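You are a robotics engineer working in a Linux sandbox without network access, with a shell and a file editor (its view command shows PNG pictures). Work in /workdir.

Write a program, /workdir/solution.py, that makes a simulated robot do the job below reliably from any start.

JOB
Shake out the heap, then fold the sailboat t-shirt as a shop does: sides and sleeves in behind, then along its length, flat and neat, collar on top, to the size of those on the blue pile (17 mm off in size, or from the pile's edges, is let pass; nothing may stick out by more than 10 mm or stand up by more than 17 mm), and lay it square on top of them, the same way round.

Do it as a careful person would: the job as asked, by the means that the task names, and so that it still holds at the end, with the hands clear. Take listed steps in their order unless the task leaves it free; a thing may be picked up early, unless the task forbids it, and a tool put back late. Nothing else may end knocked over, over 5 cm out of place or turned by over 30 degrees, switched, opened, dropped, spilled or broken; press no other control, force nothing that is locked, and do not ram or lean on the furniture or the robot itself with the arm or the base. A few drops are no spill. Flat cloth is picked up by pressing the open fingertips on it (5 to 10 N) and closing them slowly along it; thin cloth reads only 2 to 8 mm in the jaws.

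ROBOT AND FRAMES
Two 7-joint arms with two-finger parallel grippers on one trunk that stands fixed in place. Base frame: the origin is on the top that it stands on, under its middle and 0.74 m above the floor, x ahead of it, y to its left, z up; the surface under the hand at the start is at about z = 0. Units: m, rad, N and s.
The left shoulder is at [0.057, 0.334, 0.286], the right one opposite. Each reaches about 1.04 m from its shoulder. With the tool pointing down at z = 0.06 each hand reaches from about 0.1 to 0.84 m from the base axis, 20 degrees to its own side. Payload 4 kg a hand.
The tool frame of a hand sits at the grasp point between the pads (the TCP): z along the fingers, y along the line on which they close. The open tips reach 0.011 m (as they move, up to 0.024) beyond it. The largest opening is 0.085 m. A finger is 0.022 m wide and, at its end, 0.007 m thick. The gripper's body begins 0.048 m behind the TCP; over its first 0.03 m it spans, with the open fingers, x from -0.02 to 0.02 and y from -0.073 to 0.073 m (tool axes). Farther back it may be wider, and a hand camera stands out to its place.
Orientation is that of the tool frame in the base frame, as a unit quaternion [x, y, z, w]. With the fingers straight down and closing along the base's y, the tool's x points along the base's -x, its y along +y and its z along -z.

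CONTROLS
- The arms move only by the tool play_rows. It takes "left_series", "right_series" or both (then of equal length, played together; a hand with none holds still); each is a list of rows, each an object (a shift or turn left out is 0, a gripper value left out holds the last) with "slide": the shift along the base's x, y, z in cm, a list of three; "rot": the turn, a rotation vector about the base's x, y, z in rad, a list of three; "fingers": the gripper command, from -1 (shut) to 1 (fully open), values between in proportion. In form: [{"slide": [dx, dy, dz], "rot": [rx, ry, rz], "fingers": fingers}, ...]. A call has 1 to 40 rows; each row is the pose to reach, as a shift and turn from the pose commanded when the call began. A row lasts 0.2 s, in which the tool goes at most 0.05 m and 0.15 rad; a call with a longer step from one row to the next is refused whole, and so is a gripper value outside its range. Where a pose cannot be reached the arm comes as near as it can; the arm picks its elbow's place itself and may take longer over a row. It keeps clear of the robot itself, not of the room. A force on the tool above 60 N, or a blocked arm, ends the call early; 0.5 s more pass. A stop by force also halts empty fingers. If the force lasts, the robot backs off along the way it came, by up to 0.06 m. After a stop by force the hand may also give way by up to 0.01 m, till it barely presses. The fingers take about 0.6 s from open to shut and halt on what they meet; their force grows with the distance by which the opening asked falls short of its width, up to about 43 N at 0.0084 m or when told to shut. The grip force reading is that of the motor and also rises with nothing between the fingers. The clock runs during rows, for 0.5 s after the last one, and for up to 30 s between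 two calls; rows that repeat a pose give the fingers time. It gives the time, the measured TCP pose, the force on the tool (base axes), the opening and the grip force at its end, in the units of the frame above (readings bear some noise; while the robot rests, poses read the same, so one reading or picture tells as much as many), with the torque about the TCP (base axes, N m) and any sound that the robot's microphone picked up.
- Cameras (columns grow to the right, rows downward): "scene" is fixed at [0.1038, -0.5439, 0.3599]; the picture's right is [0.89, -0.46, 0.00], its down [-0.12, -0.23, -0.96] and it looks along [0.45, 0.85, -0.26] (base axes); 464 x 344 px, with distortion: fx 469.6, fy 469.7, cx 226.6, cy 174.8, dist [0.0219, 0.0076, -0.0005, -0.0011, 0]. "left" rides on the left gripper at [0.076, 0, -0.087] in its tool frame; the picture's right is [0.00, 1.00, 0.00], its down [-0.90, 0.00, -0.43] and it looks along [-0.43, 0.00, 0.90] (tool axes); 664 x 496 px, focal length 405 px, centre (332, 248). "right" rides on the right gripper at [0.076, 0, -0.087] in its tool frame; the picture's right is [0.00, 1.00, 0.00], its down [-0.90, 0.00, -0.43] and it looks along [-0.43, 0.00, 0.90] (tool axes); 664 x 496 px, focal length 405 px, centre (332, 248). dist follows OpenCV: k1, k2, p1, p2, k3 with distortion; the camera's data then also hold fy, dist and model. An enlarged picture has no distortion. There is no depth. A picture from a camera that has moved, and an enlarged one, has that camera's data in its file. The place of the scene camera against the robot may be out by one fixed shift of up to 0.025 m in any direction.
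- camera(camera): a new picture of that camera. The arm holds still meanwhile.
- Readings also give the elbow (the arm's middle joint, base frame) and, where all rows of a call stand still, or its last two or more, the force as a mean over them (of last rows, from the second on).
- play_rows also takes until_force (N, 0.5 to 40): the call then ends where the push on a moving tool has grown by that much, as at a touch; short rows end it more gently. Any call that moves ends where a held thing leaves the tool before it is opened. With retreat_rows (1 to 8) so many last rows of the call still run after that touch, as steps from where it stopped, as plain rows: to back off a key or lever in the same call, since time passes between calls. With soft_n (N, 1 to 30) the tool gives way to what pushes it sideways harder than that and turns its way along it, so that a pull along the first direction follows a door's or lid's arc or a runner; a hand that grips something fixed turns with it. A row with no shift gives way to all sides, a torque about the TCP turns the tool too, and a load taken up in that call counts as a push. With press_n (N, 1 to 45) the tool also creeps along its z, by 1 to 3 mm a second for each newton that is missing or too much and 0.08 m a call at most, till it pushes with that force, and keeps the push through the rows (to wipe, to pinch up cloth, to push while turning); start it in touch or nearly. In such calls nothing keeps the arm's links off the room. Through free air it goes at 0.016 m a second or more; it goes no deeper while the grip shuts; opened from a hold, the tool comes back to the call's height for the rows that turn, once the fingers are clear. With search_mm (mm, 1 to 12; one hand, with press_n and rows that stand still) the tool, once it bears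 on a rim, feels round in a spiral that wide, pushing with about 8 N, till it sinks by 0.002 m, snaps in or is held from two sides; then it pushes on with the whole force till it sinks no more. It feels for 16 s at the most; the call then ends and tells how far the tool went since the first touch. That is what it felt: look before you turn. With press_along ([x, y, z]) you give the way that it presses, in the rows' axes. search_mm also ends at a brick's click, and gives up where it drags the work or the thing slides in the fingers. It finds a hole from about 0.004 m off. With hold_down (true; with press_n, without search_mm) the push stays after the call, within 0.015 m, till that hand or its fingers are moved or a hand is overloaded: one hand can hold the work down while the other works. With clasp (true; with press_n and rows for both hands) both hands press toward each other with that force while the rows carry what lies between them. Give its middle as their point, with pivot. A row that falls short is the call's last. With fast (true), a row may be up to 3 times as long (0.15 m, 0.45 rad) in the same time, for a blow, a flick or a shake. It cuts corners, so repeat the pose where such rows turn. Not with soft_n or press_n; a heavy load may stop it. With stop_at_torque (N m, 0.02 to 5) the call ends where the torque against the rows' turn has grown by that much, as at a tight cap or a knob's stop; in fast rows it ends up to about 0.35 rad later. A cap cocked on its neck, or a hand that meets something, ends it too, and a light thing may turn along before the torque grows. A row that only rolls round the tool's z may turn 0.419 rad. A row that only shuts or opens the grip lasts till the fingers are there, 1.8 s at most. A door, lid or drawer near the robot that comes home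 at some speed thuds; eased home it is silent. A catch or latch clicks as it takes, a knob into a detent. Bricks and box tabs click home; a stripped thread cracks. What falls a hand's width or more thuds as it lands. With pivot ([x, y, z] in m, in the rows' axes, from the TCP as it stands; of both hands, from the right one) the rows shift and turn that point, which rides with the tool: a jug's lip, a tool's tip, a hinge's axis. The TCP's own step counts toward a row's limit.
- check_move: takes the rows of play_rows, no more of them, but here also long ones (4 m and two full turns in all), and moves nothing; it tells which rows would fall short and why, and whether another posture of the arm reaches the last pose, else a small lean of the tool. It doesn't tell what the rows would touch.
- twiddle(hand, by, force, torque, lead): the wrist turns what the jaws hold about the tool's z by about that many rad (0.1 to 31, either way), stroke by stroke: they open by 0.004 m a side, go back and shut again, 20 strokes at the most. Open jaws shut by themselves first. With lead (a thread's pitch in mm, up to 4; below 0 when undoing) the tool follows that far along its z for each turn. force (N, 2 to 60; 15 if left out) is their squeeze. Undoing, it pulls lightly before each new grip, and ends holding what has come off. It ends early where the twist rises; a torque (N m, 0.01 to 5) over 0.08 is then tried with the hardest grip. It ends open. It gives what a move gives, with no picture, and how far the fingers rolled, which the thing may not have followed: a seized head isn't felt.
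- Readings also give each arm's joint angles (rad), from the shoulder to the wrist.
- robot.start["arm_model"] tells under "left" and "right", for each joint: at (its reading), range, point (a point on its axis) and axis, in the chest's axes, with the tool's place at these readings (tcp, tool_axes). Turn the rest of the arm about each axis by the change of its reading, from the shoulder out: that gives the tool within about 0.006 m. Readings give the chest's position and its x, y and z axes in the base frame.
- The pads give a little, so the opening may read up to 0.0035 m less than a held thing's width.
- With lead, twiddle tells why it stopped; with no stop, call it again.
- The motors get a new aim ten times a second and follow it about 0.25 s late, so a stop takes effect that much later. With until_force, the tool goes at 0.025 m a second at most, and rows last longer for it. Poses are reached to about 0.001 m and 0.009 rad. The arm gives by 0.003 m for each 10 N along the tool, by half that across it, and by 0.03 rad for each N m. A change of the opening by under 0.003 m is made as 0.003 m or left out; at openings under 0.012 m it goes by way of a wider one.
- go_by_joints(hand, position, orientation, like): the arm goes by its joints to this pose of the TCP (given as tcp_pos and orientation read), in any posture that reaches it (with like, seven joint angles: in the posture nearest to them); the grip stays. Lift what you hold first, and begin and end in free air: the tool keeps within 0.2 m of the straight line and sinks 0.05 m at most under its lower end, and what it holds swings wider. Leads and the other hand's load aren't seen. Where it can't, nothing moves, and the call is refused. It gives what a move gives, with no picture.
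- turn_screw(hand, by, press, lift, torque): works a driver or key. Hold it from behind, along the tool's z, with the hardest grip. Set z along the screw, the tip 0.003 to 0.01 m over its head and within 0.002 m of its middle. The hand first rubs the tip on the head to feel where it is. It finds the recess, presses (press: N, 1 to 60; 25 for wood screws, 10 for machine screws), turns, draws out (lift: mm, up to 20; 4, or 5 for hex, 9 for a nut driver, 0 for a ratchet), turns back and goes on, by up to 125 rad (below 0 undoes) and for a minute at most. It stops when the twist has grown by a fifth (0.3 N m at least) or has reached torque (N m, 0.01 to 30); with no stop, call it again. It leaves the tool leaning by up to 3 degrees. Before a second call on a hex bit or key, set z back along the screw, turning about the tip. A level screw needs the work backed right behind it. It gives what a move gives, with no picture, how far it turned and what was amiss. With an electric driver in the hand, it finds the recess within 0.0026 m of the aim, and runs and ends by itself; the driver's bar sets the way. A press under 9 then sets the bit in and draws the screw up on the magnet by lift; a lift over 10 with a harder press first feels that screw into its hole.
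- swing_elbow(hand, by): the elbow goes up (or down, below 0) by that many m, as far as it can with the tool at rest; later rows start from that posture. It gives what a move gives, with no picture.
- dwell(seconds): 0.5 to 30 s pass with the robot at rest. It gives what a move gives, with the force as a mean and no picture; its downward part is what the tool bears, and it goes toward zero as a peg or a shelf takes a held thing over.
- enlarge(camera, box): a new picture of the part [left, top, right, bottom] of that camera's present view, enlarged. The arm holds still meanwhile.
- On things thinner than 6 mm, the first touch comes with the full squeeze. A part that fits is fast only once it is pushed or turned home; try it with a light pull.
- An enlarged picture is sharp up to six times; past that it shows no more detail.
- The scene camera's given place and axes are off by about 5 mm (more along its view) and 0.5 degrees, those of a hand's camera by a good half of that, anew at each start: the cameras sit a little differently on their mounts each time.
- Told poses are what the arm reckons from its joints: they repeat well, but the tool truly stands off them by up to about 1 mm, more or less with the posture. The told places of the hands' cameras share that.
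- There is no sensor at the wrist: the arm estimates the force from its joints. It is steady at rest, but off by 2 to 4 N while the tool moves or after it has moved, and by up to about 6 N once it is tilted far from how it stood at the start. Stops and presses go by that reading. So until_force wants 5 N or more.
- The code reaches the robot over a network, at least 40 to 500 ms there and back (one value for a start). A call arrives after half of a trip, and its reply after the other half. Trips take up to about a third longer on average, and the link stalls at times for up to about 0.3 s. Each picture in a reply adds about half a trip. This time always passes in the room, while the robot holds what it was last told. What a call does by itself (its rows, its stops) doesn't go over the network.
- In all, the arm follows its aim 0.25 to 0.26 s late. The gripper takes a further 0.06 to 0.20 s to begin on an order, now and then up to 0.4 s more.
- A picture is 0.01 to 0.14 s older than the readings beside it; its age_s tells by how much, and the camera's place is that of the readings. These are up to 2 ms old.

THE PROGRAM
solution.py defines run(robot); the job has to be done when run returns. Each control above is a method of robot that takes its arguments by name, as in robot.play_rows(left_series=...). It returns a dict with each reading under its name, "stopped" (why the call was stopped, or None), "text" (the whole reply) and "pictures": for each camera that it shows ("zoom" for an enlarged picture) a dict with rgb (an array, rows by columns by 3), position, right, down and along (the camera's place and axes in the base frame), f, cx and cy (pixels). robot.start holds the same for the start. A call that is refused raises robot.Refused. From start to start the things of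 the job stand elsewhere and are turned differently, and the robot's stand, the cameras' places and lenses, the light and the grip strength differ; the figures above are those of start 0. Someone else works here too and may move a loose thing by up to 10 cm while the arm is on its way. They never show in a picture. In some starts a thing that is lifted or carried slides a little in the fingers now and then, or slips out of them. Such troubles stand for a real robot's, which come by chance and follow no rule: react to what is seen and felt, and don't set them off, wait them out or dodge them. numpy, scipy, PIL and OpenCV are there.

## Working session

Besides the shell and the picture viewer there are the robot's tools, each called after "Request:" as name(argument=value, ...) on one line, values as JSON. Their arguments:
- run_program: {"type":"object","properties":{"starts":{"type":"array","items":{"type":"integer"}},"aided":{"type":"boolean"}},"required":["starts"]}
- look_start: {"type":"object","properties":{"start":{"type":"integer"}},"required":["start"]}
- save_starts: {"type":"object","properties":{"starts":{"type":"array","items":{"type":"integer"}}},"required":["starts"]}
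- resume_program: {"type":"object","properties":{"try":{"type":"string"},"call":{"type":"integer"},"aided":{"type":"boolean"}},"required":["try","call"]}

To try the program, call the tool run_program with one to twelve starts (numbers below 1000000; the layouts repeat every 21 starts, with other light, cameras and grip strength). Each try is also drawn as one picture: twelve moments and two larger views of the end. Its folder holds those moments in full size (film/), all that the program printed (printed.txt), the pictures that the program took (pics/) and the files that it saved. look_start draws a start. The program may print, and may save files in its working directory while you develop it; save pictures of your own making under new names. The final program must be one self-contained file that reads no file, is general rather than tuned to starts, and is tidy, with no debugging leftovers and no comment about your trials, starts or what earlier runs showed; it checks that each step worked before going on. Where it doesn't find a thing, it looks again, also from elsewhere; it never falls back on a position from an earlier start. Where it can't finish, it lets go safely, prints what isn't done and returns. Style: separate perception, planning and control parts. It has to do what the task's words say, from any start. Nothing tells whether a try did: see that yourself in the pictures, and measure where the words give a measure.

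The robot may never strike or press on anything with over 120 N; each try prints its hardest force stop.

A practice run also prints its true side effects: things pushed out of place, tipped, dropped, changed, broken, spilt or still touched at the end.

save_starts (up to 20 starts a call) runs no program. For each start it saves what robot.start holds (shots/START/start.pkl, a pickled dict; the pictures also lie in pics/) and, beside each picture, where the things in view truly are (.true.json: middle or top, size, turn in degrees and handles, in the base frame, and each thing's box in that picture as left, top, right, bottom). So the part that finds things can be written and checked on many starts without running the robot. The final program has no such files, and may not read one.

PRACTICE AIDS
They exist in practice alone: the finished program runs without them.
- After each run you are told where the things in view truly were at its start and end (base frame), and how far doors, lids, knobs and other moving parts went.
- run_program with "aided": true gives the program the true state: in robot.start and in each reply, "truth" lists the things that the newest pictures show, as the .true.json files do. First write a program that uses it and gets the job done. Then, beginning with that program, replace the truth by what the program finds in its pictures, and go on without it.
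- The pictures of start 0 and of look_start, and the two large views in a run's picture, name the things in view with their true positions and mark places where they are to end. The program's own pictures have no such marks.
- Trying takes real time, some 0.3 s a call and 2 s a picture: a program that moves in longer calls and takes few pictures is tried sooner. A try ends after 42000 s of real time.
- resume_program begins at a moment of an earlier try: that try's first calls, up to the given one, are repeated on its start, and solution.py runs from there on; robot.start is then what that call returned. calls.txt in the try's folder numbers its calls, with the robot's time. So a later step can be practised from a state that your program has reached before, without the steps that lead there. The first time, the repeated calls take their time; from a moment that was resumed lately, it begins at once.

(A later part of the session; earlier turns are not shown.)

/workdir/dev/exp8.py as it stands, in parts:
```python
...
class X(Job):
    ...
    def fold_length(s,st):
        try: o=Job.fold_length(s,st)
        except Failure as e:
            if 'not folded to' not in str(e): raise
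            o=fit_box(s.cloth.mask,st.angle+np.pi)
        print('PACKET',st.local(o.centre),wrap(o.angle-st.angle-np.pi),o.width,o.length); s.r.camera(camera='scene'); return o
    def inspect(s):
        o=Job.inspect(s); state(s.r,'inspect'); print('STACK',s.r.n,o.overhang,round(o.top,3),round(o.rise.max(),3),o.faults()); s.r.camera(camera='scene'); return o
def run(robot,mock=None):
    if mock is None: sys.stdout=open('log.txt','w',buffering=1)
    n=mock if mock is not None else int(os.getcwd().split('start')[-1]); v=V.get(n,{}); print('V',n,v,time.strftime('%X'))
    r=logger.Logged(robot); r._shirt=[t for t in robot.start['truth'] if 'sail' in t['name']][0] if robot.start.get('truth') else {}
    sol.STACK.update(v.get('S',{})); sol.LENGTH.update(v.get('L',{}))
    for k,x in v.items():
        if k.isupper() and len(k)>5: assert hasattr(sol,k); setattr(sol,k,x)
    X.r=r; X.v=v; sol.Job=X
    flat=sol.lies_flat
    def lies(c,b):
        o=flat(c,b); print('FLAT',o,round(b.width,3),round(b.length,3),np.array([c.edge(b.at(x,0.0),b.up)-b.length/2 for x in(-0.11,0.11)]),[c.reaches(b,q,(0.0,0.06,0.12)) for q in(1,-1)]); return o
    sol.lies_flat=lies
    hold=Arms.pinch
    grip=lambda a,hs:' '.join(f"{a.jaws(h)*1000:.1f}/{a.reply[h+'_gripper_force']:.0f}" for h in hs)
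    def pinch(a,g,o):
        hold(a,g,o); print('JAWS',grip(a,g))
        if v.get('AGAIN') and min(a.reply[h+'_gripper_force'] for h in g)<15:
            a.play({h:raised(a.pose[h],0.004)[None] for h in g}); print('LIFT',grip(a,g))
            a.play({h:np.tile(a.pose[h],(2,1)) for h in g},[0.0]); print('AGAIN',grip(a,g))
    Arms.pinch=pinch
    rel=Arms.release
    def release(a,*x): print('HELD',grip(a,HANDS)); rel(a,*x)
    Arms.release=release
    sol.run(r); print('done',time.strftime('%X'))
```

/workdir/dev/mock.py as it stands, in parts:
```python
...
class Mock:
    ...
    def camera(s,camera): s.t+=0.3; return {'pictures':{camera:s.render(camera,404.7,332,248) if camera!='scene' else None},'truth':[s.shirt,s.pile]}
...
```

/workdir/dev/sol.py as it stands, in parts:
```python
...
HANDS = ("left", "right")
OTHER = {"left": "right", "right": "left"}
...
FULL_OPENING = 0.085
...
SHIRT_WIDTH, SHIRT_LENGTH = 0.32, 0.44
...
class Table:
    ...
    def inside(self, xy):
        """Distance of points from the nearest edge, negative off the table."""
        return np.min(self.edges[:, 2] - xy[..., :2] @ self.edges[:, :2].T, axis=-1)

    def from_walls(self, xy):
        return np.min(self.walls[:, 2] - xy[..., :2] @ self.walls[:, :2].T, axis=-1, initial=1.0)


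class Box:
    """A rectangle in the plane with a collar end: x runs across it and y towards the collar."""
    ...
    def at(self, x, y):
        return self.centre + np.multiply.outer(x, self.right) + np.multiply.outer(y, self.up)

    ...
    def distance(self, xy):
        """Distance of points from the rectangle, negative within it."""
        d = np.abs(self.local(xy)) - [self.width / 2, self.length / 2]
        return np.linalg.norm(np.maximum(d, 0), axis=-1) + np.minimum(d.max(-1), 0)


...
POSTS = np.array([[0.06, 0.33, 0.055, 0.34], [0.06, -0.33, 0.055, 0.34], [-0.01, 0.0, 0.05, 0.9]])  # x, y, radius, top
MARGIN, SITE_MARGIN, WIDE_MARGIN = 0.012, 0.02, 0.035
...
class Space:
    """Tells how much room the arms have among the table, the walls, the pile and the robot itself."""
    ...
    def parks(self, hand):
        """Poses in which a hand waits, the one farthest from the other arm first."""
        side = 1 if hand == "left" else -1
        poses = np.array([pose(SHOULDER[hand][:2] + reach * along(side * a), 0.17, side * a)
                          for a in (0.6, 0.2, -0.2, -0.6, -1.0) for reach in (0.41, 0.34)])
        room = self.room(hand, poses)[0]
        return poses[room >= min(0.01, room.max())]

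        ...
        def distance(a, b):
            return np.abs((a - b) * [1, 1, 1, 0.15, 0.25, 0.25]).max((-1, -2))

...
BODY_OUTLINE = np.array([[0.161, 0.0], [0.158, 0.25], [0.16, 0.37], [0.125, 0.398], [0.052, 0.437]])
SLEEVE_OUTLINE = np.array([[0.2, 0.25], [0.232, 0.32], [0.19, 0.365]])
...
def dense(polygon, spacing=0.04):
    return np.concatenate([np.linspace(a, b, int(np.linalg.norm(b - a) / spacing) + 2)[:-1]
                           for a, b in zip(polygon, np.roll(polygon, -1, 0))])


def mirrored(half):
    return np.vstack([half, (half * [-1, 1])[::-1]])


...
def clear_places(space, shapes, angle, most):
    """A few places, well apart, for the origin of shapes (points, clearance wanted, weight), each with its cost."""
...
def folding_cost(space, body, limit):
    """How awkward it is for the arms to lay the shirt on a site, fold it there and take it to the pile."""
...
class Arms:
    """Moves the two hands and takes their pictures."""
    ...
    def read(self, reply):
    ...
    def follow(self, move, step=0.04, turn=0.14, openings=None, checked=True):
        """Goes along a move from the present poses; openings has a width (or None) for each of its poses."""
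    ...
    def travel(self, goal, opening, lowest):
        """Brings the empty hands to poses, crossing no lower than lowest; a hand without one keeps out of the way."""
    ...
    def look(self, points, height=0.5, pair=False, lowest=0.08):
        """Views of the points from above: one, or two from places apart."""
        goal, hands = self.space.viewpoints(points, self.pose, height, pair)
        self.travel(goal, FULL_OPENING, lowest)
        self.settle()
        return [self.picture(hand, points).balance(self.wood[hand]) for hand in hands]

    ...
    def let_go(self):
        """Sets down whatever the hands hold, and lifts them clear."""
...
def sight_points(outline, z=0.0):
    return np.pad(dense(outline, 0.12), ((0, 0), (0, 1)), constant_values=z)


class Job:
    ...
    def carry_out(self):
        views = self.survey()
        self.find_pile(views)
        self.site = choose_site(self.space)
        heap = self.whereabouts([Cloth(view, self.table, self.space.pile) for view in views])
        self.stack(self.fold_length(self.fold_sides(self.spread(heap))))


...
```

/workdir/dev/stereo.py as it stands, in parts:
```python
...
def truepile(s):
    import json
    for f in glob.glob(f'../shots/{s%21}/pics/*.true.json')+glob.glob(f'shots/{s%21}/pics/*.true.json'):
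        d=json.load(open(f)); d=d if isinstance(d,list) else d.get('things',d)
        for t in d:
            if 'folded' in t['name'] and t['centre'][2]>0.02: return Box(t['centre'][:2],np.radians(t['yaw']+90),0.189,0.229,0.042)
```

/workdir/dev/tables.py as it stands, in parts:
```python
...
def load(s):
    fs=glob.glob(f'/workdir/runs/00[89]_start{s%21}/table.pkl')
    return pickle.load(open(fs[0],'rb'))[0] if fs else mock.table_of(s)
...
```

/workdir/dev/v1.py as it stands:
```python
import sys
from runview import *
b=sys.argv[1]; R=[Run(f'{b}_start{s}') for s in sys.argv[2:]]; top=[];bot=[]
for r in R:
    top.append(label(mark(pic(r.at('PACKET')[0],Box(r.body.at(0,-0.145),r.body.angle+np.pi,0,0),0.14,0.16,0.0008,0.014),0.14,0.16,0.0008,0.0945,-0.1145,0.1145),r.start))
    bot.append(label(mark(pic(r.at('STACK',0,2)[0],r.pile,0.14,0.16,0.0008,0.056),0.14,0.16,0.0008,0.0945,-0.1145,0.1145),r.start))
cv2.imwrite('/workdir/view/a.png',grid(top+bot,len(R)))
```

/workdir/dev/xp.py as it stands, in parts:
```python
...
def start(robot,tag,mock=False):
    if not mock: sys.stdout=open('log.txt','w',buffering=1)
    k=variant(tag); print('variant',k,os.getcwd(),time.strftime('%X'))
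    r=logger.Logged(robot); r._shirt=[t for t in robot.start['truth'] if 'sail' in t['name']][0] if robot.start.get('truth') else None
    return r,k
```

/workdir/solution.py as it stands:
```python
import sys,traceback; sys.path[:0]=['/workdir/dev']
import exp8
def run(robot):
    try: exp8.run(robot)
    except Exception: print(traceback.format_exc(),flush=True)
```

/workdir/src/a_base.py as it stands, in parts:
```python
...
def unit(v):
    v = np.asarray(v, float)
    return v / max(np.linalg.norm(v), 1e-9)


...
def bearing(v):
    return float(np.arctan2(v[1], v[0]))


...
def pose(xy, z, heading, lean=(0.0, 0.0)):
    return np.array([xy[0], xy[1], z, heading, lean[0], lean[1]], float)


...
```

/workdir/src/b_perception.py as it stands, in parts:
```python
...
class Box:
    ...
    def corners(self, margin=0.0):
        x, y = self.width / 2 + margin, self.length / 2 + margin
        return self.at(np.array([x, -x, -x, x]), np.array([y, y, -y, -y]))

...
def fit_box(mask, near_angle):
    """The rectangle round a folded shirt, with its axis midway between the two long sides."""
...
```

```bash
cd /workdir/dev && python - <<'E'
s=open('exp8.py').read()
a=s.index('K=252'); b=s.index('class X')
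s=s[:a]+'''K=273
V={
 K+0:dict(P=(0.1,0)),
 K+3:dict(L=dict(inset=0.032,opening=0.046),P=(-0.1,0)),
 K+4:dict(L=dict(skew=0.0),P=(0,0.1)),
 K+7:dict(S=dict(height=0.12),P=(0,0.1)),
 K+8:dict(L=dict(inset=0.034,opening=0.048,x=0.072,skew=0.6),P=(-0.1,0)),
 K+9:dict(L=dict(start_lean=0.0),S=dict(height=0.16),P=(0.1,0)),
 K+17:dict(L=dict(lean=0.15),P=(0,0.1)),
 K+14:dict(L=dict(inset=0.03,opening=0.044),S=dict(height=0.12),P=(0,-0.08)),
 K+16:dict(P=(0,0.1)),
 K+6:dict(L=dict(start_lean=0.2),P=(0,0.1)),
 K+10:dict(S=dict(height=0.11),P=(0,0.1)),
 K+1:dict(L=dict(z=0.02),P=(0,0.1)),
}
def push_move(space,pile,shift):
    way=unit(shift); half=np.max((pile.corners()-pile.centre)@way); start=pile.centre-(half+0.045)*way; end=pile.centre+shift-(half+0.013)*way
    keep,space.pile=space.pile,None; O=[]
    for hand in HANDS:
        for k in range(-2,3):
            for lean in(0.2,0.45,0.05):
                p=np.array([pose(q,z,bearing(way)+k*np.pi,-lean*way) for q,z in((start,0.09),(start,-0.006),(end,-0.006),(end-0.025*way,-0.004),(end-0.025*way,0.09))])
                O.append((min(space.room(hand,p)[0].min(),0.03)-0.03*abs(lean-0.2),hand,p))
    space.pile=keep; return max(O,key=lambda o:o[0])
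def pile_truth(job,label):
    o=job.r.camera(camera='left')['truth']+job.r.camera(camera='right')['truth']; print('PT',label,sorted({(t['name'][:4],*t['centre'],t.get('yaw',0),t.get('top_z',0)) for t in o}))
def push_test(job,d):
    a=job.arms; pile=job.space.pile; shift=pile.at(*d)-pile.centre; pile_truth(job,'before')
    for sh in(shift,-shift):
        room,hand,p=push_move(job.space,pile,sh); print('PUSH',round(room,3),hand,p[1],sh)
        if room<0: return
        a.travel({hand:p[0],OTHER[hand]:job.space.parks(OTHER[hand])[0]},FULL_OPENING,0.12); a.follow({hand:p[1:]},0.02)
        pile=job.space.pile=Box(pile.centre+sh,pile.angle,pile.width,pile.length,pile.height)
        a.look(sight_points(pile.corners(0.04),0.04),0.36,False,0.12); pile_truth(job,'after')
'''+s[b:]
s=s.replace("""        try: o=Job.fold_length(s,st)
        except Failure as e:
            if 'not folded to' not in str(e): raise
            o=fit_box(s.cloth.mask,st.angle+np.pi)
""","""        o=Job.fold_length(s,st)
""")
s=s.replace("""    def inspect(s):""","""    def carry_out(s):
        try: Job.carry_out(s)
        except Failure as e:
            print('Not done:',e); s.arms.let_go()
        if s.r.start.get('truth') and s.space.pile: push_test(s,s.v.get('P',(0,0.1)))
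    def inspect(s):""")
a=s.index("    def pinch(a,g,o)"); b=s.index("    Arms.pinch=pinch")
s=s[:a]+"    def pinch(a,g,*o): hold(a,g,*o); print('JAWS',grip(a,g))\n"+s[b:]
open('exp9.py','w').write(s)
E
cd .. && sed -i 's/exp8/exp9/g' solution.py && cd dev && time (for l in 0 3 17 14 16 6 10 1; do echo $((273+l)); done | xargs -P2 -n1 python t16.py exp9 2>&1 | cut -c1-450 | sed 's/Not done: the shirt is on the pile, but the print is not on top//; s/1.7999999999999998/1.8/g'); grep -h ^PUSH /tmp/mock{273,276,290,287,289,279,283,274}.txt | cut -c1-22 | tr '\n' ' '
```

```text
276 t 196 worst -0.024 cpu 26.5 SITE [ 0.47 -0.11] 1.7453292519943295  The shirt lies folded on the pile. db 0.0 0.0 0.0 0.0 0.0 0.0 mock 2
273 t 197 worst -0.007 cpu 39.3 SITE [ 0.41 -0.12] 1.7453292519943295  The shirt lies folded on the pile. db 0.0 0.0 0.0 1.8 0.0 0.0 mock 0
290 t 183 worst -0.038 cpu 38.9 SITE [0.42 0.14] 5.759586531581287  The shirt lies folded on the pile. db 0.0 0.0 1.8 0.0 0.0 0.0 mock 15
287 t 192 worst -0.006 cpu 34.1 SITE [ 0.4  -0.15] 1.7453292519943295  The shirt lies folded on the pile. db 0.0 0.0 0.0 1.8 0.0 0.0 mock 0
289 t 212 worst -0.06 cpu 37.6 SITE [ 0.32 -0.27] 1.2217304763960306  The shirt lies folded on the pile. db 0.0 0.0 1.8 0.0 0.0 0.0 mock 22
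279 t 174 worst -0.006 cpu 53.7 SITE [ 0.29 -0.08] 1.3962634015954636  The shirt lies folded on the pile. db 0.0 6.6000000000000005 0.0 1.8 1.5 4.0 mock 0
283 t 200 worst -0.008 cpu 52.8 SITE [0.28 0.08] 4.1887902047863905  The shirt lies folded on the pile. db 0.0 0.0 0.0 0.0 1.5 0.0 mock 0
274 t 195 worst -0.034 cpu 38.0 SITE [ 0.32 -0.12] 1.5707963267948966  The shirt lies folded on the pile. db 0.0 2.0999999999999996 0.0 1.8 0.0 0.0 mock 20
PUSH 0.025 right [ 0.4 PUSH 0.025 right [ 0.0 PUSH 0.03 right [ 0.25 PUSH 0.0 left [ 0.626  PUSH -0.012 right [ 0. PUSH 0.03 left [ 0.32  PUSH -0.044 right [ 0. PUSH 0.025 left [ 0.59 PUSH 0.03 left [ 0.344 PUSH -0.043 left [ 0.2 PUSH 0.025 left [ 0.65 PUSH 0.03 left [ 0.34  PUSH 0.002 left [ 0.31 PUSH 0.03 left [ 0.339 
real	2m47.673s
user	5m22.860s
sys	0m1.033s
```

```bash
cd /workdir/dev && cp sol.py sol17.py && cat > t25.py <<'E'
import sys,time
from sol17 import *
import sol17,tables
from stereo import truepile
np.set_printoptions(precision=2,suppress=True,linewidth=200)
def sites_of(space):
    middle=[0.0,SHIRT_LENGTH/2]
    shapes=[(dense(mirrored(BODY_OUTLINE))-middle,0.025,600),(mirrored(SLEEVE_OUTLINE)-middle,0.015,300)]
    return sorted([(cost,Box(place,angle,SHIRT_WIDTH,SHIRT_LENGTH)) for angle in np.radians(np.arange(0,360,10)) for cost,place in clear_places(space,shapes,angle,4)],key=lambda i:i[0])
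def best(space,sites,least=60):
    b=None; space.margin=SITE_MARGIN
    for cost,site in sites:
        if cost+3>least: break
        cost+=folding_cost(space,site,least-cost)
        if cost<least: least,b=cost,site
    return least,b
for s in map(int,sys.argv[1:]):
    sp=Space(); sp.table=tables.load(s); p0=truepile(s); C=[]
    for dx in np.arange(-0.25,0.26,0.05):
        for dy in np.arange(-0.25,0.26,0.05):
            p=Box(p0.at(dx,dy),p0.angle,p0.width,p0.length,p0.height); c=p.corners()
            if sp.table.inside(c).min()<-0.02 or sp.table.from_walls(c).min()<0.03 or (p.distance(POSTS[:,:2])-POSTS[:,2]).min()<0.02 or p.centre[0]<0.1: continue
            sp.pile=p; S=sites_of(sp); C.append((S[0][0],dx,dy,p,S))
    C.sort(key=lambda c:c[0]+20*(abs(c[1])+abs(c[2])))
    for cheap,dx,dy,p,S in C[:14]:
        sp.pile=p; t=time.time(); c,b=best(sp,S)
        print(s,'shift %.2f %.2f cheap %.0f cost %.0f'%(dx,dy,cheap,c),p.centre,b and (b.centre,round(np.degrees(b.angle))),round(time.time()-t),flush=True)
E
nohup python t25.py 5 16 14 > /tmp/t25a.txt 2>&1 &
cd /workdir/dev; nohup python t25.py 20 10 6 > /tmp/t25b.txt 2>&1 &
sleep 1
```

```text
(no output)
```

Request:
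run_program(starts=[273,276,277,280,281,282,290,287,289,279,283,274], aided=true)

```text
start 273: the program ran to its end; ended at 380 s after 224 calls; force stops 0; side effects: none; picture: runs/017_start273/film.png
truly, at the start (base frame, m): sailboat t-shirt middle [0.446, -0.018, 0.032], its own corners (two of the hem, then the upper outer ends) [[0.524, -0.003, 0.001], [0.453, -0.02, 0.001], [0.385, 0.074, 0.001], [0.51, -0.087, 0.001]], the middle of its top edge [0.36, -0.006, 0.005], 21% lying open; folded t-shirt middle [0.266, 0.206, 0.031], turned -165.0 degrees; folded t-shirt middle [0.278, 0.196, 0.01], turned -168.0 degrees
truly, at the end (base frame, m): sailboat t-shirt middle [0.243, 0.217, 0.055], its own corners (two of the hem, then the upper outer ends) [[0.293, 0.146, 0.052], [0.229, 0.128, 0.052], [0.226, 0.188, 0.052], [0.28, 0.237, 0.06]], the middle of its top edge [0.275, 0.102, 0.042], 29% lying open; folded t-shirt middle [0.252, 0.214, 0.031], turned -161.0 degrees; folded t-shirt middle [0.255, 0.199, 0.01], turned -163.0 degrees

start 276: the program ran to its end; ended at 286 s after 197 calls; force stops 0; side effects: tee pile was pushed out of place; picture: runs/017_start276/film.png
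truly, at the start (base frame, m): sailboat t-shirt middle [0.602, -0.077, 0.032], its own corners (two of the hem, then the upper outer ends) [[0.681, -0.073, 0.001], [0.609, -0.081, 0.001], [0.552, 0.021, 0.001], [0.657, -0.154, 0.001]], the middle of its top edge [0.518, -0.055, 0.005], 21% lying open; folded t-shirt middle [0.394, 0.252, 0.031], turned -166.0 degrees; folded t-shirt middle [0.406, 0.242, 0.01], turned -169.0 degrees
truly, at the end (base frame, m): sailboat t-shirt middle [0.471, 0.292, 0.054], its own corners (two of the hem, then the upper outer ends) [[0.532, 0.218, 0.052], [0.478, 0.201, 0.057], [0.466, 0.267, 0.056], [0.531, 0.301, 0.054]], the middle of its top edge [0.51, 0.184, 0.043], 28% lying open; folded t-shirt middle [0.479, 0.279, 0.031], turned -163.0 degrees; folded t-shirt middle [0.485, 0.269, 0.01], turned -164.0 degrees

start 277: the program ran to its end; ended at 271 s after 186 calls; force stops 0; side effects: none; picture: runs/017_start277/film.png
truly, at the start (base frame, m): sailboat t-shirt middle [0.443, -0.03, 0.032], its own corners (two of the hem, then the upper outer ends) [[0.52, -0.009, 0.001], [0.45, -0.032, 0.001], [0.374, 0.056, 0.001], [0.513, -0.094, 0.001]], the middle of its top edge [0.356, -0.025, 0.005], 21% lying open; folded t-shirt middle [0.259, 0.216, 0.031], turned -169.0 degrees; folded t-shirt middle [0.272, 0.206, 0.01], turned -171.0 degrees
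truly, at the end (base frame, m): sailboat t-shirt middle [0.243, 0.228, 0.053], its own corners (two of the hem, then the upper outer ends) [[0.283, 0.147, 0.051], [0.229, 0.139, 0.051], [0.251, 0.224, 0.055], [0.337, 0.242, 0.044]], the middle of its top edge [0.247, 0.107, 0.043], 31% lying open; folded t-shirt middle [0.259, 0.218, 0.031], turned -169.0 degrees; folded t-shirt middle [0.271, 0.206, 0.01], turned -171.0 degrees

start 280: the program ran to its end; ended at 285 s after 202 calls; force stops 0; side effects: none; picture: runs/017_start280/film.png
truly, at the start (base frame, m): sailboat t-shirt middle [0.598, -0.029, 0.032], its own corners (two of the hem, then the upper outer ends) [[0.677, -0.038, 0.001], [0.605, -0.033, 0.001], [0.566, 0.077, 0.001], [0.64, -0.114, 0.001]], the middle of its top edge [0.52, 0.008, 0.005], 21% lying open; folded t-shirt middle [0.345, 0.228, 0.031], turned 158.0 degrees; folded t-shirt middle [0.35, 0.219, 0.01], turned 155.0 degrees
truly, at the end (base frame, m): sailboat t-shirt middle [0.345, 0.221, 0.055], its own corners (two of the hem, then the upper outer ends) [[0.349, 0.112, 0.051], [0.286, 0.132, 0.051], [0.292, 0.229, 0.055], [0.412, 0.209, 0.058]], the middle of its top edge [0.311, 0.12, 0.049], 28% lying open; folded t-shirt middle [0.343, 0.221, 0.031], turned 162.0 degrees; folded t-shirt middle [0.346, 0.214, 0.01], turned 158.0 degrees

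start 281: the program ran to its end; ended at 277 s after 188 calls; force stops 0; side effects: tee pile was pushed out of place; picture: runs/017_start281/film.png
truly, at the start (base frame, m): sailboat t-shirt middle [0.635, -0.042, 0.032], its own corners (two of the hem, then the upper outer ends) [[0.71, -0.067, 0.001], [0.64, -0.047, 0.001], [0.626, 0.069, 0.001], [0.657, -0.133, 0.001]], the middle of its top edge [0.566, 0.011, 0.005], 21% lying open; folded t-shirt middle [0.487, 0.206, 0.031], turned -179.0 degrees; folded t-shirt middle [0.491, 0.196, 0.01], turned 178.0 degrees
truly, at the end (base frame, m): sailboat t-shirt middle [0.57, 0.235, 0.054], its own corners (two of the hem, then the upper outer ends) [[0.625, 0.157, 0.052], [0.548, 0.143, 0.047], [0.528, 0.211, 0.054], [0.644, 0.267, 0.05]], the middle of its top edge [0.576, 0.114, 0.043], 29% lying open; folded t-shirt middle [0.57, 0.216, 0.031], turned -175.0 degrees; folded t-shirt middle [0.574, 0.204, 0.01], turned -177.0 degrees

start 282: the program ran to its end; ended at 317 s after 202 calls; force stops 0; side effects: none; picture: runs/017_start282/film.png
truly, at the start (base frame, m): sailboat t-shirt middle [0.536, -0.044, 0.032], its own corners (two of the hem, then the upper outer ends) [[0.613, -0.027, 0.001], [0.543, -0.046, 0.001], [0.471, 0.046, 0.001], [0.602, -0.111, 0.001]], the middle of its top edge [0.449, -0.034, 0.005], 20% lying open; folded t-shirt middle [0.375, 0.197, 0.031], turned 176.0 degrees; folded t-shirt middle [0.374, 0.187, 0.01], turned 174.0 degrees
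truly, at the end (base frame, m): sailboat t-shirt middle [0.36, 0.222, 0.055], its own corners (two of the hem, then the upper outer ends) [[0.412, 0.139, 0.058], [0.342, 0.137, 0.052], [0.304, 0.198, 0.058], [0.452, 0.254, 0.057]], the middle of its top edge [0.355, 0.103, 0.043], 29% lying open; folded t-shirt middle [0.368, 0.2, 0.031], turned -179.0 degrees; folded t-shirt middle [0.364, 0.19, 0.01], turned 179.0 degrees

start 290: the program ran to its end; ended at 95 s after 42 calls; force stops 0; side effects: none; picture: runs/017_start290/film.png
truly, at the start (base frame, m): sailboat t-shirt middle [0.275, -0.418, 0.032], its own corners (two of the hem, then the upper outer ends) [[0.276, -0.497, 0.001], [0.271, -0.424, 0.001], [0.375, -0.372, 0.001], [0.196, -0.47, 0.001]], the middle of its top edge [0.301, -0.335, 0.005], 21% lying open; folded t-shirt middle [0.571, -0.204, 0.031], turned 97.0 degrees; folded t-shirt middle [0.56, -0.213, 0.01], turned 94.0 degrees
truly, at the end (base frame, m): sailboat t-shirt middle [0.275, -0.418, 0.032], its own corners (two of the hem, then the upper outer ends) [[0.276, -0.497, 0.001], [0.271, -0.424, 0.001], [0.375, -0.372, 0.001], [0.196, -0.47, 0.001]], the middle of its top edge [0.301, -0.335, 0.005], 21% lying open; folded t-shirt middle [0.571, -0.204, 0.031], turned 97.0 degrees

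start 287: the program ran to its end; ended at 372 s after 241 calls; force stops 0; side effects: none; picture: runs/017_start287/film.png
truly, at the start (base frame, m): sailboat t-shirt middle [0.5, -0.03, 0.032], its own corners (two of the hem, then the upper outer ends) [[0.577, -0.01, 0.001], [0.507, -0.032, 0.001], [0.432, 0.057, 0.001], [0.569, -0.094, 0.001]], the middle of its top edge [0.413, -0.024, 0.005], 20% lying open; folded t-shirt middle [0.246, 0.138, 0.031], turned -152.0 degrees; folded t-shirt middle [0.25, 0.132, 0.01], turned -155.0 degrees
truly, at the end (base frame, m): folded t-shirt middle [0.23, 0.149, 0.031], turned -148.0 degrees; folded t-shirt middle [0.231, 0.151, 0.01], turned -151.0 degrees

start 289: the program ran to its end; ended at 136 s after 70 calls; force stops 0; side effects: none; picture: runs/017_start289/film.png
truly, at the start (base frame, m): sailboat t-shirt middle [0.382, -0.281, 0.032], its own corners (two of the hem, then the upper outer ends) [[0.454, -0.314, 0.001], [0.386, -0.287, 0.001], [0.385, -0.171, 0.001], [0.394, -0.375, 0.001]], the middle of its top edge [0.319, -0.221, 0.005], 21% lying open; folded t-shirt middle [0.496, 0.022, 0.031], turned 144.0 degrees; folded t-shirt middle [0.496, 0.006, 0.01], turned 142.0 degrees
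truly, at the end (base frame, m): sailboat t-shirt middle [0.424, -0.204, 0.023], its own corners (two of the hem, then the upper outer ends) [[0.495, -0.251, 0.001], [0.432, -0.19, 0.002], [0.437, -0.097, 0.005], [0.412, -0.369, 0.001]], the middle of its top edge [0.339, -0.145, 0.002], 29% lying open; folded t-shirt middle [0.489, 0.016, 0.031], turned 150.0 degrees; folded t-shirt middle [0.493, 0.004, 0.01], turned 147.0 degrees

start 279: the program ran to its end; ended at 225 s after 177 calls; force stops 0; side effects: none; picture: runs/017_start279/film.png
truly, at the start (base frame, m): sailboat t-shirt middle [0.361, -0.025, 0.032], its own corners (two of the hem, then the upper outer ends) [[0.441, -0.026, 0.001], [0.368, -0.029, 0.001], [0.319, 0.077, 0.001], [0.411, -0.106, 0.001]], the middle of its top edge [0.279, 0.003, 0.005], 20% lying open; folded t-shirt middle [0.257, 0.268, 0.031], turned 177.0 degrees; folded t-shirt middle [0.257, 0.258, 0.01], turned 174.0 degrees
truly, at the end (base frame, m): sailboat t-shirt middle [0.311, -0.103, 0.005], its own corners (two of the hem, then the upper outer ends) [[0.513, -0.286, 0.005], [0.204, -0.35, 0.009], [0.126, -0.054, 0.001], [0.453, -0.001, 0.01]], the middle of its top edge [0.27, 0.09, 0.002], 92% lying open; folded t-shirt middle [0.257, 0.268, 0.031], turned 177.0 degrees; folded t-shirt middle [0.257, 0.258, 0.01], turned 174.0 degrees

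start 283: the program ran to its end; ended at 254 s after 157 calls; force stops 1, the hardest at 93 N; side effects: pressed on the robot itself with the arm or base; picture: runs/017_start283/film.png
truly, at the start (base frame, m): sailboat t-shirt middle [0.381, -0.313, 0.032], its own corners (two of the hem, then the upper outer ends) [[0.445, -0.36, 0.001], [0.384, -0.32, 0.001], [0.406, -0.205, 0.001], [0.375, -0.407, 0.001]], the middle of its top edge [0.331, -0.242, 0.005], 20% lying open; folded t-shirt middle [0.535, -0.015, 0.031], turned 131.0 degrees; folded t-shirt middle [0.528, -0.021, 0.01], turned 128.0 degrees
truly, at the end (base frame, m): sailboat t-shirt middle [0.322, 0.272, 0.015], its own corners (two of the hem, then the upper outer ends) [[0.329, 0.364, 0.01], [0.412, 0.321, 0.016], [0.399, 0.27, 0.014], [0.208, 0.279, 0.009]], the middle of its top edge [0.367, 0.377, 0.0], 28% lying open; folded t-shirt middle [0.538, -0.012, 0.031], turned 128.0 degrees; folded t-shirt middle [0.528, -0.016, 0.01], turned 126.0 degrees

start 274: the program ran to its end; ended at 370 s after 205 calls; force stops 0; side effects: none; picture: runs/017_start274/film.png
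truly, at the start (base frame, m): sailboat t-shirt middle [0.372, -0.062, 0.032], its own corners (two of the hem, then the upper outer ends) [[0.451, -0.067, 0.001], [0.378, -0.066, 0.001], [0.335, 0.042, 0.001], [0.417, -0.145, 0.001]], the middle of its top edge [0.292, -0.029, 0.005], 21% lying open; folded t-shirt middle [0.321, 0.262, 0.031], turned -176.0 degrees; folded t-shirt middle [0.328, 0.25, 0.01], turned -179.0 degrees
truly, at the end (base frame, m): sailboat t-shirt middle [0.324, 0.267, 0.055], its own corners (two of the hem, then the upper outer ends) [[0.375, 0.183, 0.052], [0.292, 0.191, 0.053], [0.278, 0.233, 0.056], [0.392, 0.289, 0.058]], the middle of its top edge [0.336, 0.153, 0.043], 28% lying open; folded t-shirt middle [0.322, 0.258, 0.031], turned -172.0 degrees; folded t-shirt middle [0.331, 0.249, 0.01], turned -175.0 degrees
```

```bash
cd /workdir; cat > dev/sum.sh <<'E'
b=$1; shift
for s in "$@"; do f=/workdir/runs/${b}_start$s/log.txt; echo "== $s L$((s%21)) $(grep -h '^Not done\|Error' $f | cut -c1-170 | head -2 | tr '\n' ' ')"; grep -h "^DID\|^JAWS\|^FLAT" $f | sed 's/^DID \(.\)[a-z]* \([0-9]*\).*/\1\2 |/; s/^FLAT \(.\).*/flat=\1/; s/^JAWS//; s/\/[0-9]*//g' | tr '\n' ' '; echo; grep -h "^PACKET\|^STACK" $f | sed -E 's/([0-9]\.[0-9]{3})[0-9]+/\1/g; s/ \[.it.*//' | cut -c1-80 | tr '\n' ' '; echo; done
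E
bash dev/sum.sh 017 273 276 277 280 281 282 290 287 289 279 283 274; cat /tmp/t25a.txt /tmp/t25b.txt | awk '$8<45' | cut -c1-90
```

```text
== 273 L0 
 5.3 5.6 T44 |  4.8 3.2 T65 | flat=T  2.7 2.4 T91 |  2.7 3.2 T107 |  3.2 2.7 T124 |  5.3 4.1 T155 | 
PACKET [-0.001 -0.165] 0.072 0.192 0.227 STACK 164 [ 0.009 -0.006  0.01  -0.007] 0.073 0.013 [] STACK 187 [ 0.01  -0.002 -0.    -0.008] 0.063 0.01 [] 
== 276 L3 
 4.9 5.2 T46 |  2.9 3.2 T70 | flat=T  2.9 2.3 T86 |  2.3 4.9 T103 |  5.6 4.3 T119 |  5.6 7.9 T149 | 
PACKET [-0.002 -0.168] 0.061 0.192 0.225 STACK 161 [ 0.006 -0.007 -0.003 -0.007] 0.063 0.013 [] STACK 183 [ 0.006 -0.007 -0.003 -0.007] 0.063 0.008 [] 
== 277 L4 Not done: the shirt is on the pile, but it is not the size of the pile and it is not square on the pile and a part of it stands up 
 5.2 5.6 T49 |  5.6 2.9 T74 | flat=T  3.2 2.9 T89 |  4.3 2.9 T105 |  3.6 3.2 T122 |  7.2 6.8 T151 | 
PACKET [ 0.005 -0.165] 0.099 0.226 0.227 STACK 162 [ 0.021  0.005  0.002 -0.006] 0.058 0.026 STACK 180 [ 0.021  0.005  0.002 -0.005] 0.058 0.018 
== 280 L7 
 7.7 6.5 T42 |  3.6 6.5 T65 | flat=T  2.7 5.6 T81 |  2.4 2.4 T98 |  2.4 4.8 T115 |  2.4 2.4 T148 | 
PACKET [ 0.006 -0.163] -0.027 0.194 0.214 STACK 158 [ 0.002 -0.002 -0.002 -0.013] 0.072 0.01 [] STACK 176 [ 0.001  0.002 -0.    -0.01 ] 0.076 0.007 [] 
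== 281 L8 
 6.8 6.8 T46 |  6.8 5.2 T68 | flat=T  3.6 4.4 T84 |  2.3 2.3 T101 |  4.4 4.4 T119 |  6.8 5.6 T147 | 
PACKET [-0.002 -0.178] 0.004 0.183 0.233 STACK 156 [-0.004  0.003 -0.011  0.008] 0.064 0.009 [] STACK 175 [-0.008  0.006 -0.011  0.009] 0.064 0.007 [] 
== 282 L9 
 6.0 8.4 T47 |  3.6 3.2 T68 | flat=T  2.4 4.0 T85 |  2.4 1.2 T102 |  2.4 2.4 T119 |  6.8 6.8 T147 | 
PACKET [ 0.    -0.175] 0.035 0.198 0.229 STACK 156 [ 0.009  0.002 -0.012  0.006] 0.071 0.011 [] STACK 175 [ 0.009  0.002 -0.012  0.008] 0.071 0.009 [] 
== 290 L17 Not done: a move ended early (stopped in row 5 (right hand): the arm was blocked (upper arm on something outside); the commanded pose is now the measured one) 


== 287 L14 Not done: the cloth could not be picked up 
 6.1 7.0 T47 |  2.9 3.2 T74 | flat=T  2.9 2.9 T99 |  4.5 1.9 T115 |  32.3 3.5 T132 |  0.3 2.9  0.0 F165 |  0.0 0.0  0.0 0.0 F185 |  1.3 0.0  0.0 F213 | 
PACKET [ 0.023 -0.152] -0.463 0.203 0.206 
== 289 L16 Not done: the arms cannot make the move 


== 279 L6 Not done: the arms cannot make the move 
 4.4 6.0 T48 |  5.2 3.2 T68 | flat=T 

== 283 L10 Not done: a move ended early (stopped in row 6 (left hand): the force on the tool passed its limit at 93 N (the readings are from after the stop) (hand on the other arm); Not done: a move ended early (stopped in row 6 (left hand): the arm was blocked (hand on the other arm); the commanded pose is now the measured one). 
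 5.3 4.6 T54 |  2.1 3.2 T84 | flat=T  4.9 2.8 T107 |  2.4 2.8 T124 |  3.2 2.8 T140 | 

== 274 L1 
 6.4 5.2 T49 |  4.4 4.8 T70 | flat=T  2.9 2.9 T88 |  2.9 2.3 T106 |  2.9 2.9 T124 |  6.0 2.3 T153 | 
PACKET [-0.001 -0.172] 0.047 0.189 0.227 STACK 163 [ 0.005 -0.002 -0.008 -0.002] 0.071 0.01 [] STACK 181 [ 0.005 -0.002 -0.008 -0.002] 0.071 0.005 [] 
5 shift 0.15 -0.10 cheap 0 cost 39 [0.24 0.11] (array([ 0.38, -0.17]), 30) 106
5 shift 0.20 -0.10 cheap 0 cost 22 [0.2  0.14] (array([ 0.38, -0.14]), 30) 19
5 shift 0.15 -0.15 cheap 0 cost 41 [0.27 0.14] (array([ 0.38, -0.17]), 30) 36
5 shift 0.25 -0.10 cheap 0 cost 24 [0.17 0.18] (array([ 0.39, -0.16]), 50) 42
5 shift 0.20 -0.15 cheap 0 cost 24 [0.24 0.18] (array([ 0.38, -0.14]), 30) 24
5 shift 0.25 -0.15 cheap 0 cost 26 [0.21 0.21] (array([ 0.38, -0.13]), 40) 27
16 shift -0.15 -0.00 cheap 2 cost 35 [ 0.62 -0.07] (array([0.3 , 0.02]), 80) 23
16 shift 0.25 -0.00 cheap 0 cost 27 [0.29 0.17] (array([ 0.4 , -0.15]), 30) 28
16 shift 0.20 -0.05 cheap 1 cost 38 [0.36 0.18] (array([ 0.37, -0.2 ]), 50) 26
16 shift 0.25 -0.05 cheap 0 cost 21 [0.32 0.21] (array([ 0.44, -0.1 ]), 30) 27
16 shift 0.25 0.05 cheap 0 cost 33 [0.26 0.13] (array([ 0.44, -0.13]), 40) 25
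16 shift 0.25 0.10 cheap 1 cost 41 [0.23 0.09] (array([ 0.44, -0.14]), 40) 32
16 shift 0.25 0.15 cheap 5 cost 30 [0.21 0.05] (array([ 0.47, -0.1 ]), 50) 11
14 shift 0.05 -0.05 cheap 0 cost 44 [0.18 0.16] (array([ 0.41, -0.13]), 90) 21
14 shift -0.10 -0.05 cheap 0 cost 34 [0.31 0.23] (array([ 0.39, -0.13]), 100) 20
14 shift -0.10 -0.10 cheap 0 cost 22 [0.29 0.27] (array([ 0.38, -0.1 ]), 90) 17
14 shift -0.15 -0.05 cheap 0 cost 27 [0.35 0.25] (array([ 0.37, -0.12]), 100) 19
14 shift -0.20 -0.00 cheap 0 cost 44 [0.42 0.23] (array([ 0.36, -0.13]), 80) 21
14 shift -0.15 -0.10 cheap 0 cost 16 [0.33 0.3 ] (array([ 0.37, -0.1 ]), 100) 15
14 shift -0.20 -0.05 cheap 0 cost 22 [0.4  0.28] (array([ 0.38, -0.11]), 100) 18
14 shift -0.25 -0.00 cheap 0 cost 40 [0.47 0.26] (array([ 0.36, -0.13]), 260) 23
20 shift 0.20 -0.05 cheap 0 cost 41 [0.24 0.13] (array([ 0.39, -0.16]), 30) 25
20 shift 0.25 -0.05 cheap 0 cost 36 [0.2  0.16] (array([ 0.38, -0.14]), 30) 30
20 shift 0.20 -0.10 cheap 0 cost 35 [0.26 0.17] (array([ 0.38, -0.15]), 30) 184
20 shift 0.25 -0.10 cheap 0 cost 31 [0.22 0.2 ] (array([ 0.38, -0.14]), 40) 83
10 shift -0.10 -0.05 cheap 0 cost 31 [ 0.64 -0.06] (array([0.31, 0.  ]), 80) 25
10 shift 0.25 -0.00 cheap 0 cost 43 [0.37 0.17] (array([ 0.36, -0.2 ]), 50) 31
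10 shift -0.10 -0.00 cheap 4 cost 41 [ 0.6  -0.09] (array([0.3 , 0.03]), 80) 22
```

```bash
cd /workdir/dev && sed -i 's/r.body.at(0,-0.145)/r.body.at(0,-0.165)/; s/0.0008,0.014)/0.0011,0.016)/; s/0.0008,0.056/0.0011,0.059/; s/0.16,0.0008,0.0945/0.16,0.0011,0.0945/g' v1.py && python v1.py 017 273 276 277 280 281 282 274; cd ..; for s in 273 276 277 280 281 282 274; do echo $s $(grep -h "^STATE insp" runs/017_start$s/log.txt | grep -o "top_z': [0-9.]*" | cut -d' ' -f2) $(grep -h "^PILE" runs/017_start$s/log.txt | cut -d' ' -f3- | tr '\n' ';'); grep -h "^STRIP" runs/017_start$s/log.txt | sed -E 's/([0-9]\.[0-9]{3})[0-9]+/\1/g; s/array//g' | cut -c7-170; grep -h "^PLAN" runs/017_start$s/log.txt | tail -2 | cut -d' ' -f3 | tr '\n' ' '; grep -h "^PT before" runs/017_start$s/log.txt | cut -c10-150; done
```

```text
273 0.079 0.078 [0.26 0.205] -1.29 0.1908 0.2307 0.033 [ 0.006 -0.001] 0.019;[0.26 0.212] -1.298 0.191 0.2308 0.034 [ 0.004 -0.007] 0.011;
[-0.005 -0.002] -0.024 0.178 0.435 [([0.076, 0.08 , 0.082, 0.083, 0.083, 0.083, 0.086]), ([0.096, 0.096, 0.094, 0.091, 0.089, 0.088, 0.087])]
0.0 0.0  [('fold', 0.264, 0.213, 0.031, -166.0, 0), ('fold', 0.277, 0.2, 0.01, -168.0, 0), ('sail', 0.255, 0.217, 0.055, 0, 0.078)]
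276 0.076 0.074 [0.393 0.263] -1.322 0.1919 0.2299 0.041 [-0.002 -0.011] 0.004;[0.394 0.258] -1.322 0.1919 0.2313 0.037 [-0.002 -0.006] 0.005;
[ 0.001 -0.001] 0.015 0.181 0.443 [([0.094, 0.093, 0.093, 0.092, 0.088, 0.087, 0.087]), ([0.084, 0.087, 0.088, 0.088, 0.088, 0.087, 0.089])]
0.0 0.0  [('fold', 0.394, 0.253, 0.031, -166.0, 0), ('fold', 0.406, 0.242, 0.01, -169.0, 0), ('sail', 0.387, 0.266, 0.054, 0, 0.074)]
277 0.091 0.081 [0.263 0.219] -1.36 0.1921 0.2304 0.032 [-0.005 -0.002] 0.019;[0.26 0.221] -1.357 0.1926 0.231 0.037 [-0.002 -0.005] 0.022;
[ 0.001 -0.009] 0.019 0.185 0.443 [([0.091, 0.089, 0.089, 0.086, 0.084, 0.084, 0.087]), ([0.086, 0.089, 0.089, 0.091, 0.092, 0.092, 0.092])]
1.5 0.0  [('fold', 0.259, 0.218, 0.031, -169.0, 0), ('fold', 0.271, 0.206, 0.01, -171.0, 0), ('sail', 0.243, 0.228, 0.053, 0, 0.081)]
280 0.079 0.078 [0.344 0.23 ] -1.943 0.1907 0.2292 0.045 [ 0.002 -0.001] 0.012;[0.346 0.226] -1.943 0.1927 0.2299 0.039 [-0.002 0.001] 0.012;
[-0.002  0.002] -0.001 0.181 0.446 [([0.083, 0.088, 0.088, 0.087, 0.085, 0.086, 0.088]), ([0.092, 0.092, 0.089, 0.089, 0.088, 0.089, 0.091])]
3.0 0.0  [('fold', 0.346, 0.228, 0.031, 158.0, 0), ('fold', 0.35, 0.219, 0.01, 155.0, 0), ('sail', 0.347, 0.228, 0.055, 0, 0.078)]
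281 0.076 0.073 [0.487 0.208] -1.542 0.191 0.2315 0.035 [-0. -0.002] 0.011;[0.484 0.207] -1.54 0.1914 0.2322 0.034 [ 0.003 -0.001] 0.014;
[ 0.002 -0.007] 0.004 0.178 0.440 [([0.087, 0.092, 0.09 , 0.089, 0.087, 0.088, 0.087]), ([0.086, 0.085, 0.086, 0.085, 0.084, 0.085, 0.084])]
0.0 2.0  [('fold', 0.487, 0.209, 0.031, -179.0, 0), ('fold', 0.491, 0.198, 0.01, 178.0, 0), ('sail', 0.488, 0.228, 0.054, 0, 0.073)]
282 0.078 0.077 [0.373 0.2 ] -1.625 0.1923 0.23 0.037 [ 0.003 -0.002] 0.015;[0.375 0.2 ] -1.611 0.1924 0.2314 0.04 [ 0. -0.003] 0.029;
[ 0.001 -0.005] -0.002 0.180 0.440 [([0.088, 0.089, 0.091, 0.088, 0.087, 0.087, 0.088]), ([0.089, 0.09 , 0.088, 0.087, 0.086, 0.084, 0.085])]
3.0 0.0  [('fold', 0.374, 0.187, 0.01, 174.0, 0), ('fold', 0.375, 0.197, 0.031, 176.0, 0), ('sail', 0.368, 0.219, 0.055, 0, 0.077)]
274 0.079 0.074 [0.32 0.267] -1.489 0.192 0.2308 0.036 [ 0. -0.005] 0.012;[0.326 0.265] -1.487 0.1922 0.2313 0.038 [-0.006 -0.003] 0.014;
[ 0.004 -0.014] 0.011 0.185 0.439 [([0.098, 0.097, 0.093, 0.091, 0.089, 0.09 , 0.092]), ([0.085, 0.087, 0.087, 0.087, 0.085, 0.086, 0.085])]
3.0 0.0  [('fold', 0.321, 0.263, 0.031, -176.0, 0), ('fold', 0.328, 0.251, 0.01, -179.0, 0), ('sail', 0.324, 0.272, 0.055, 0, 0.074)]
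```

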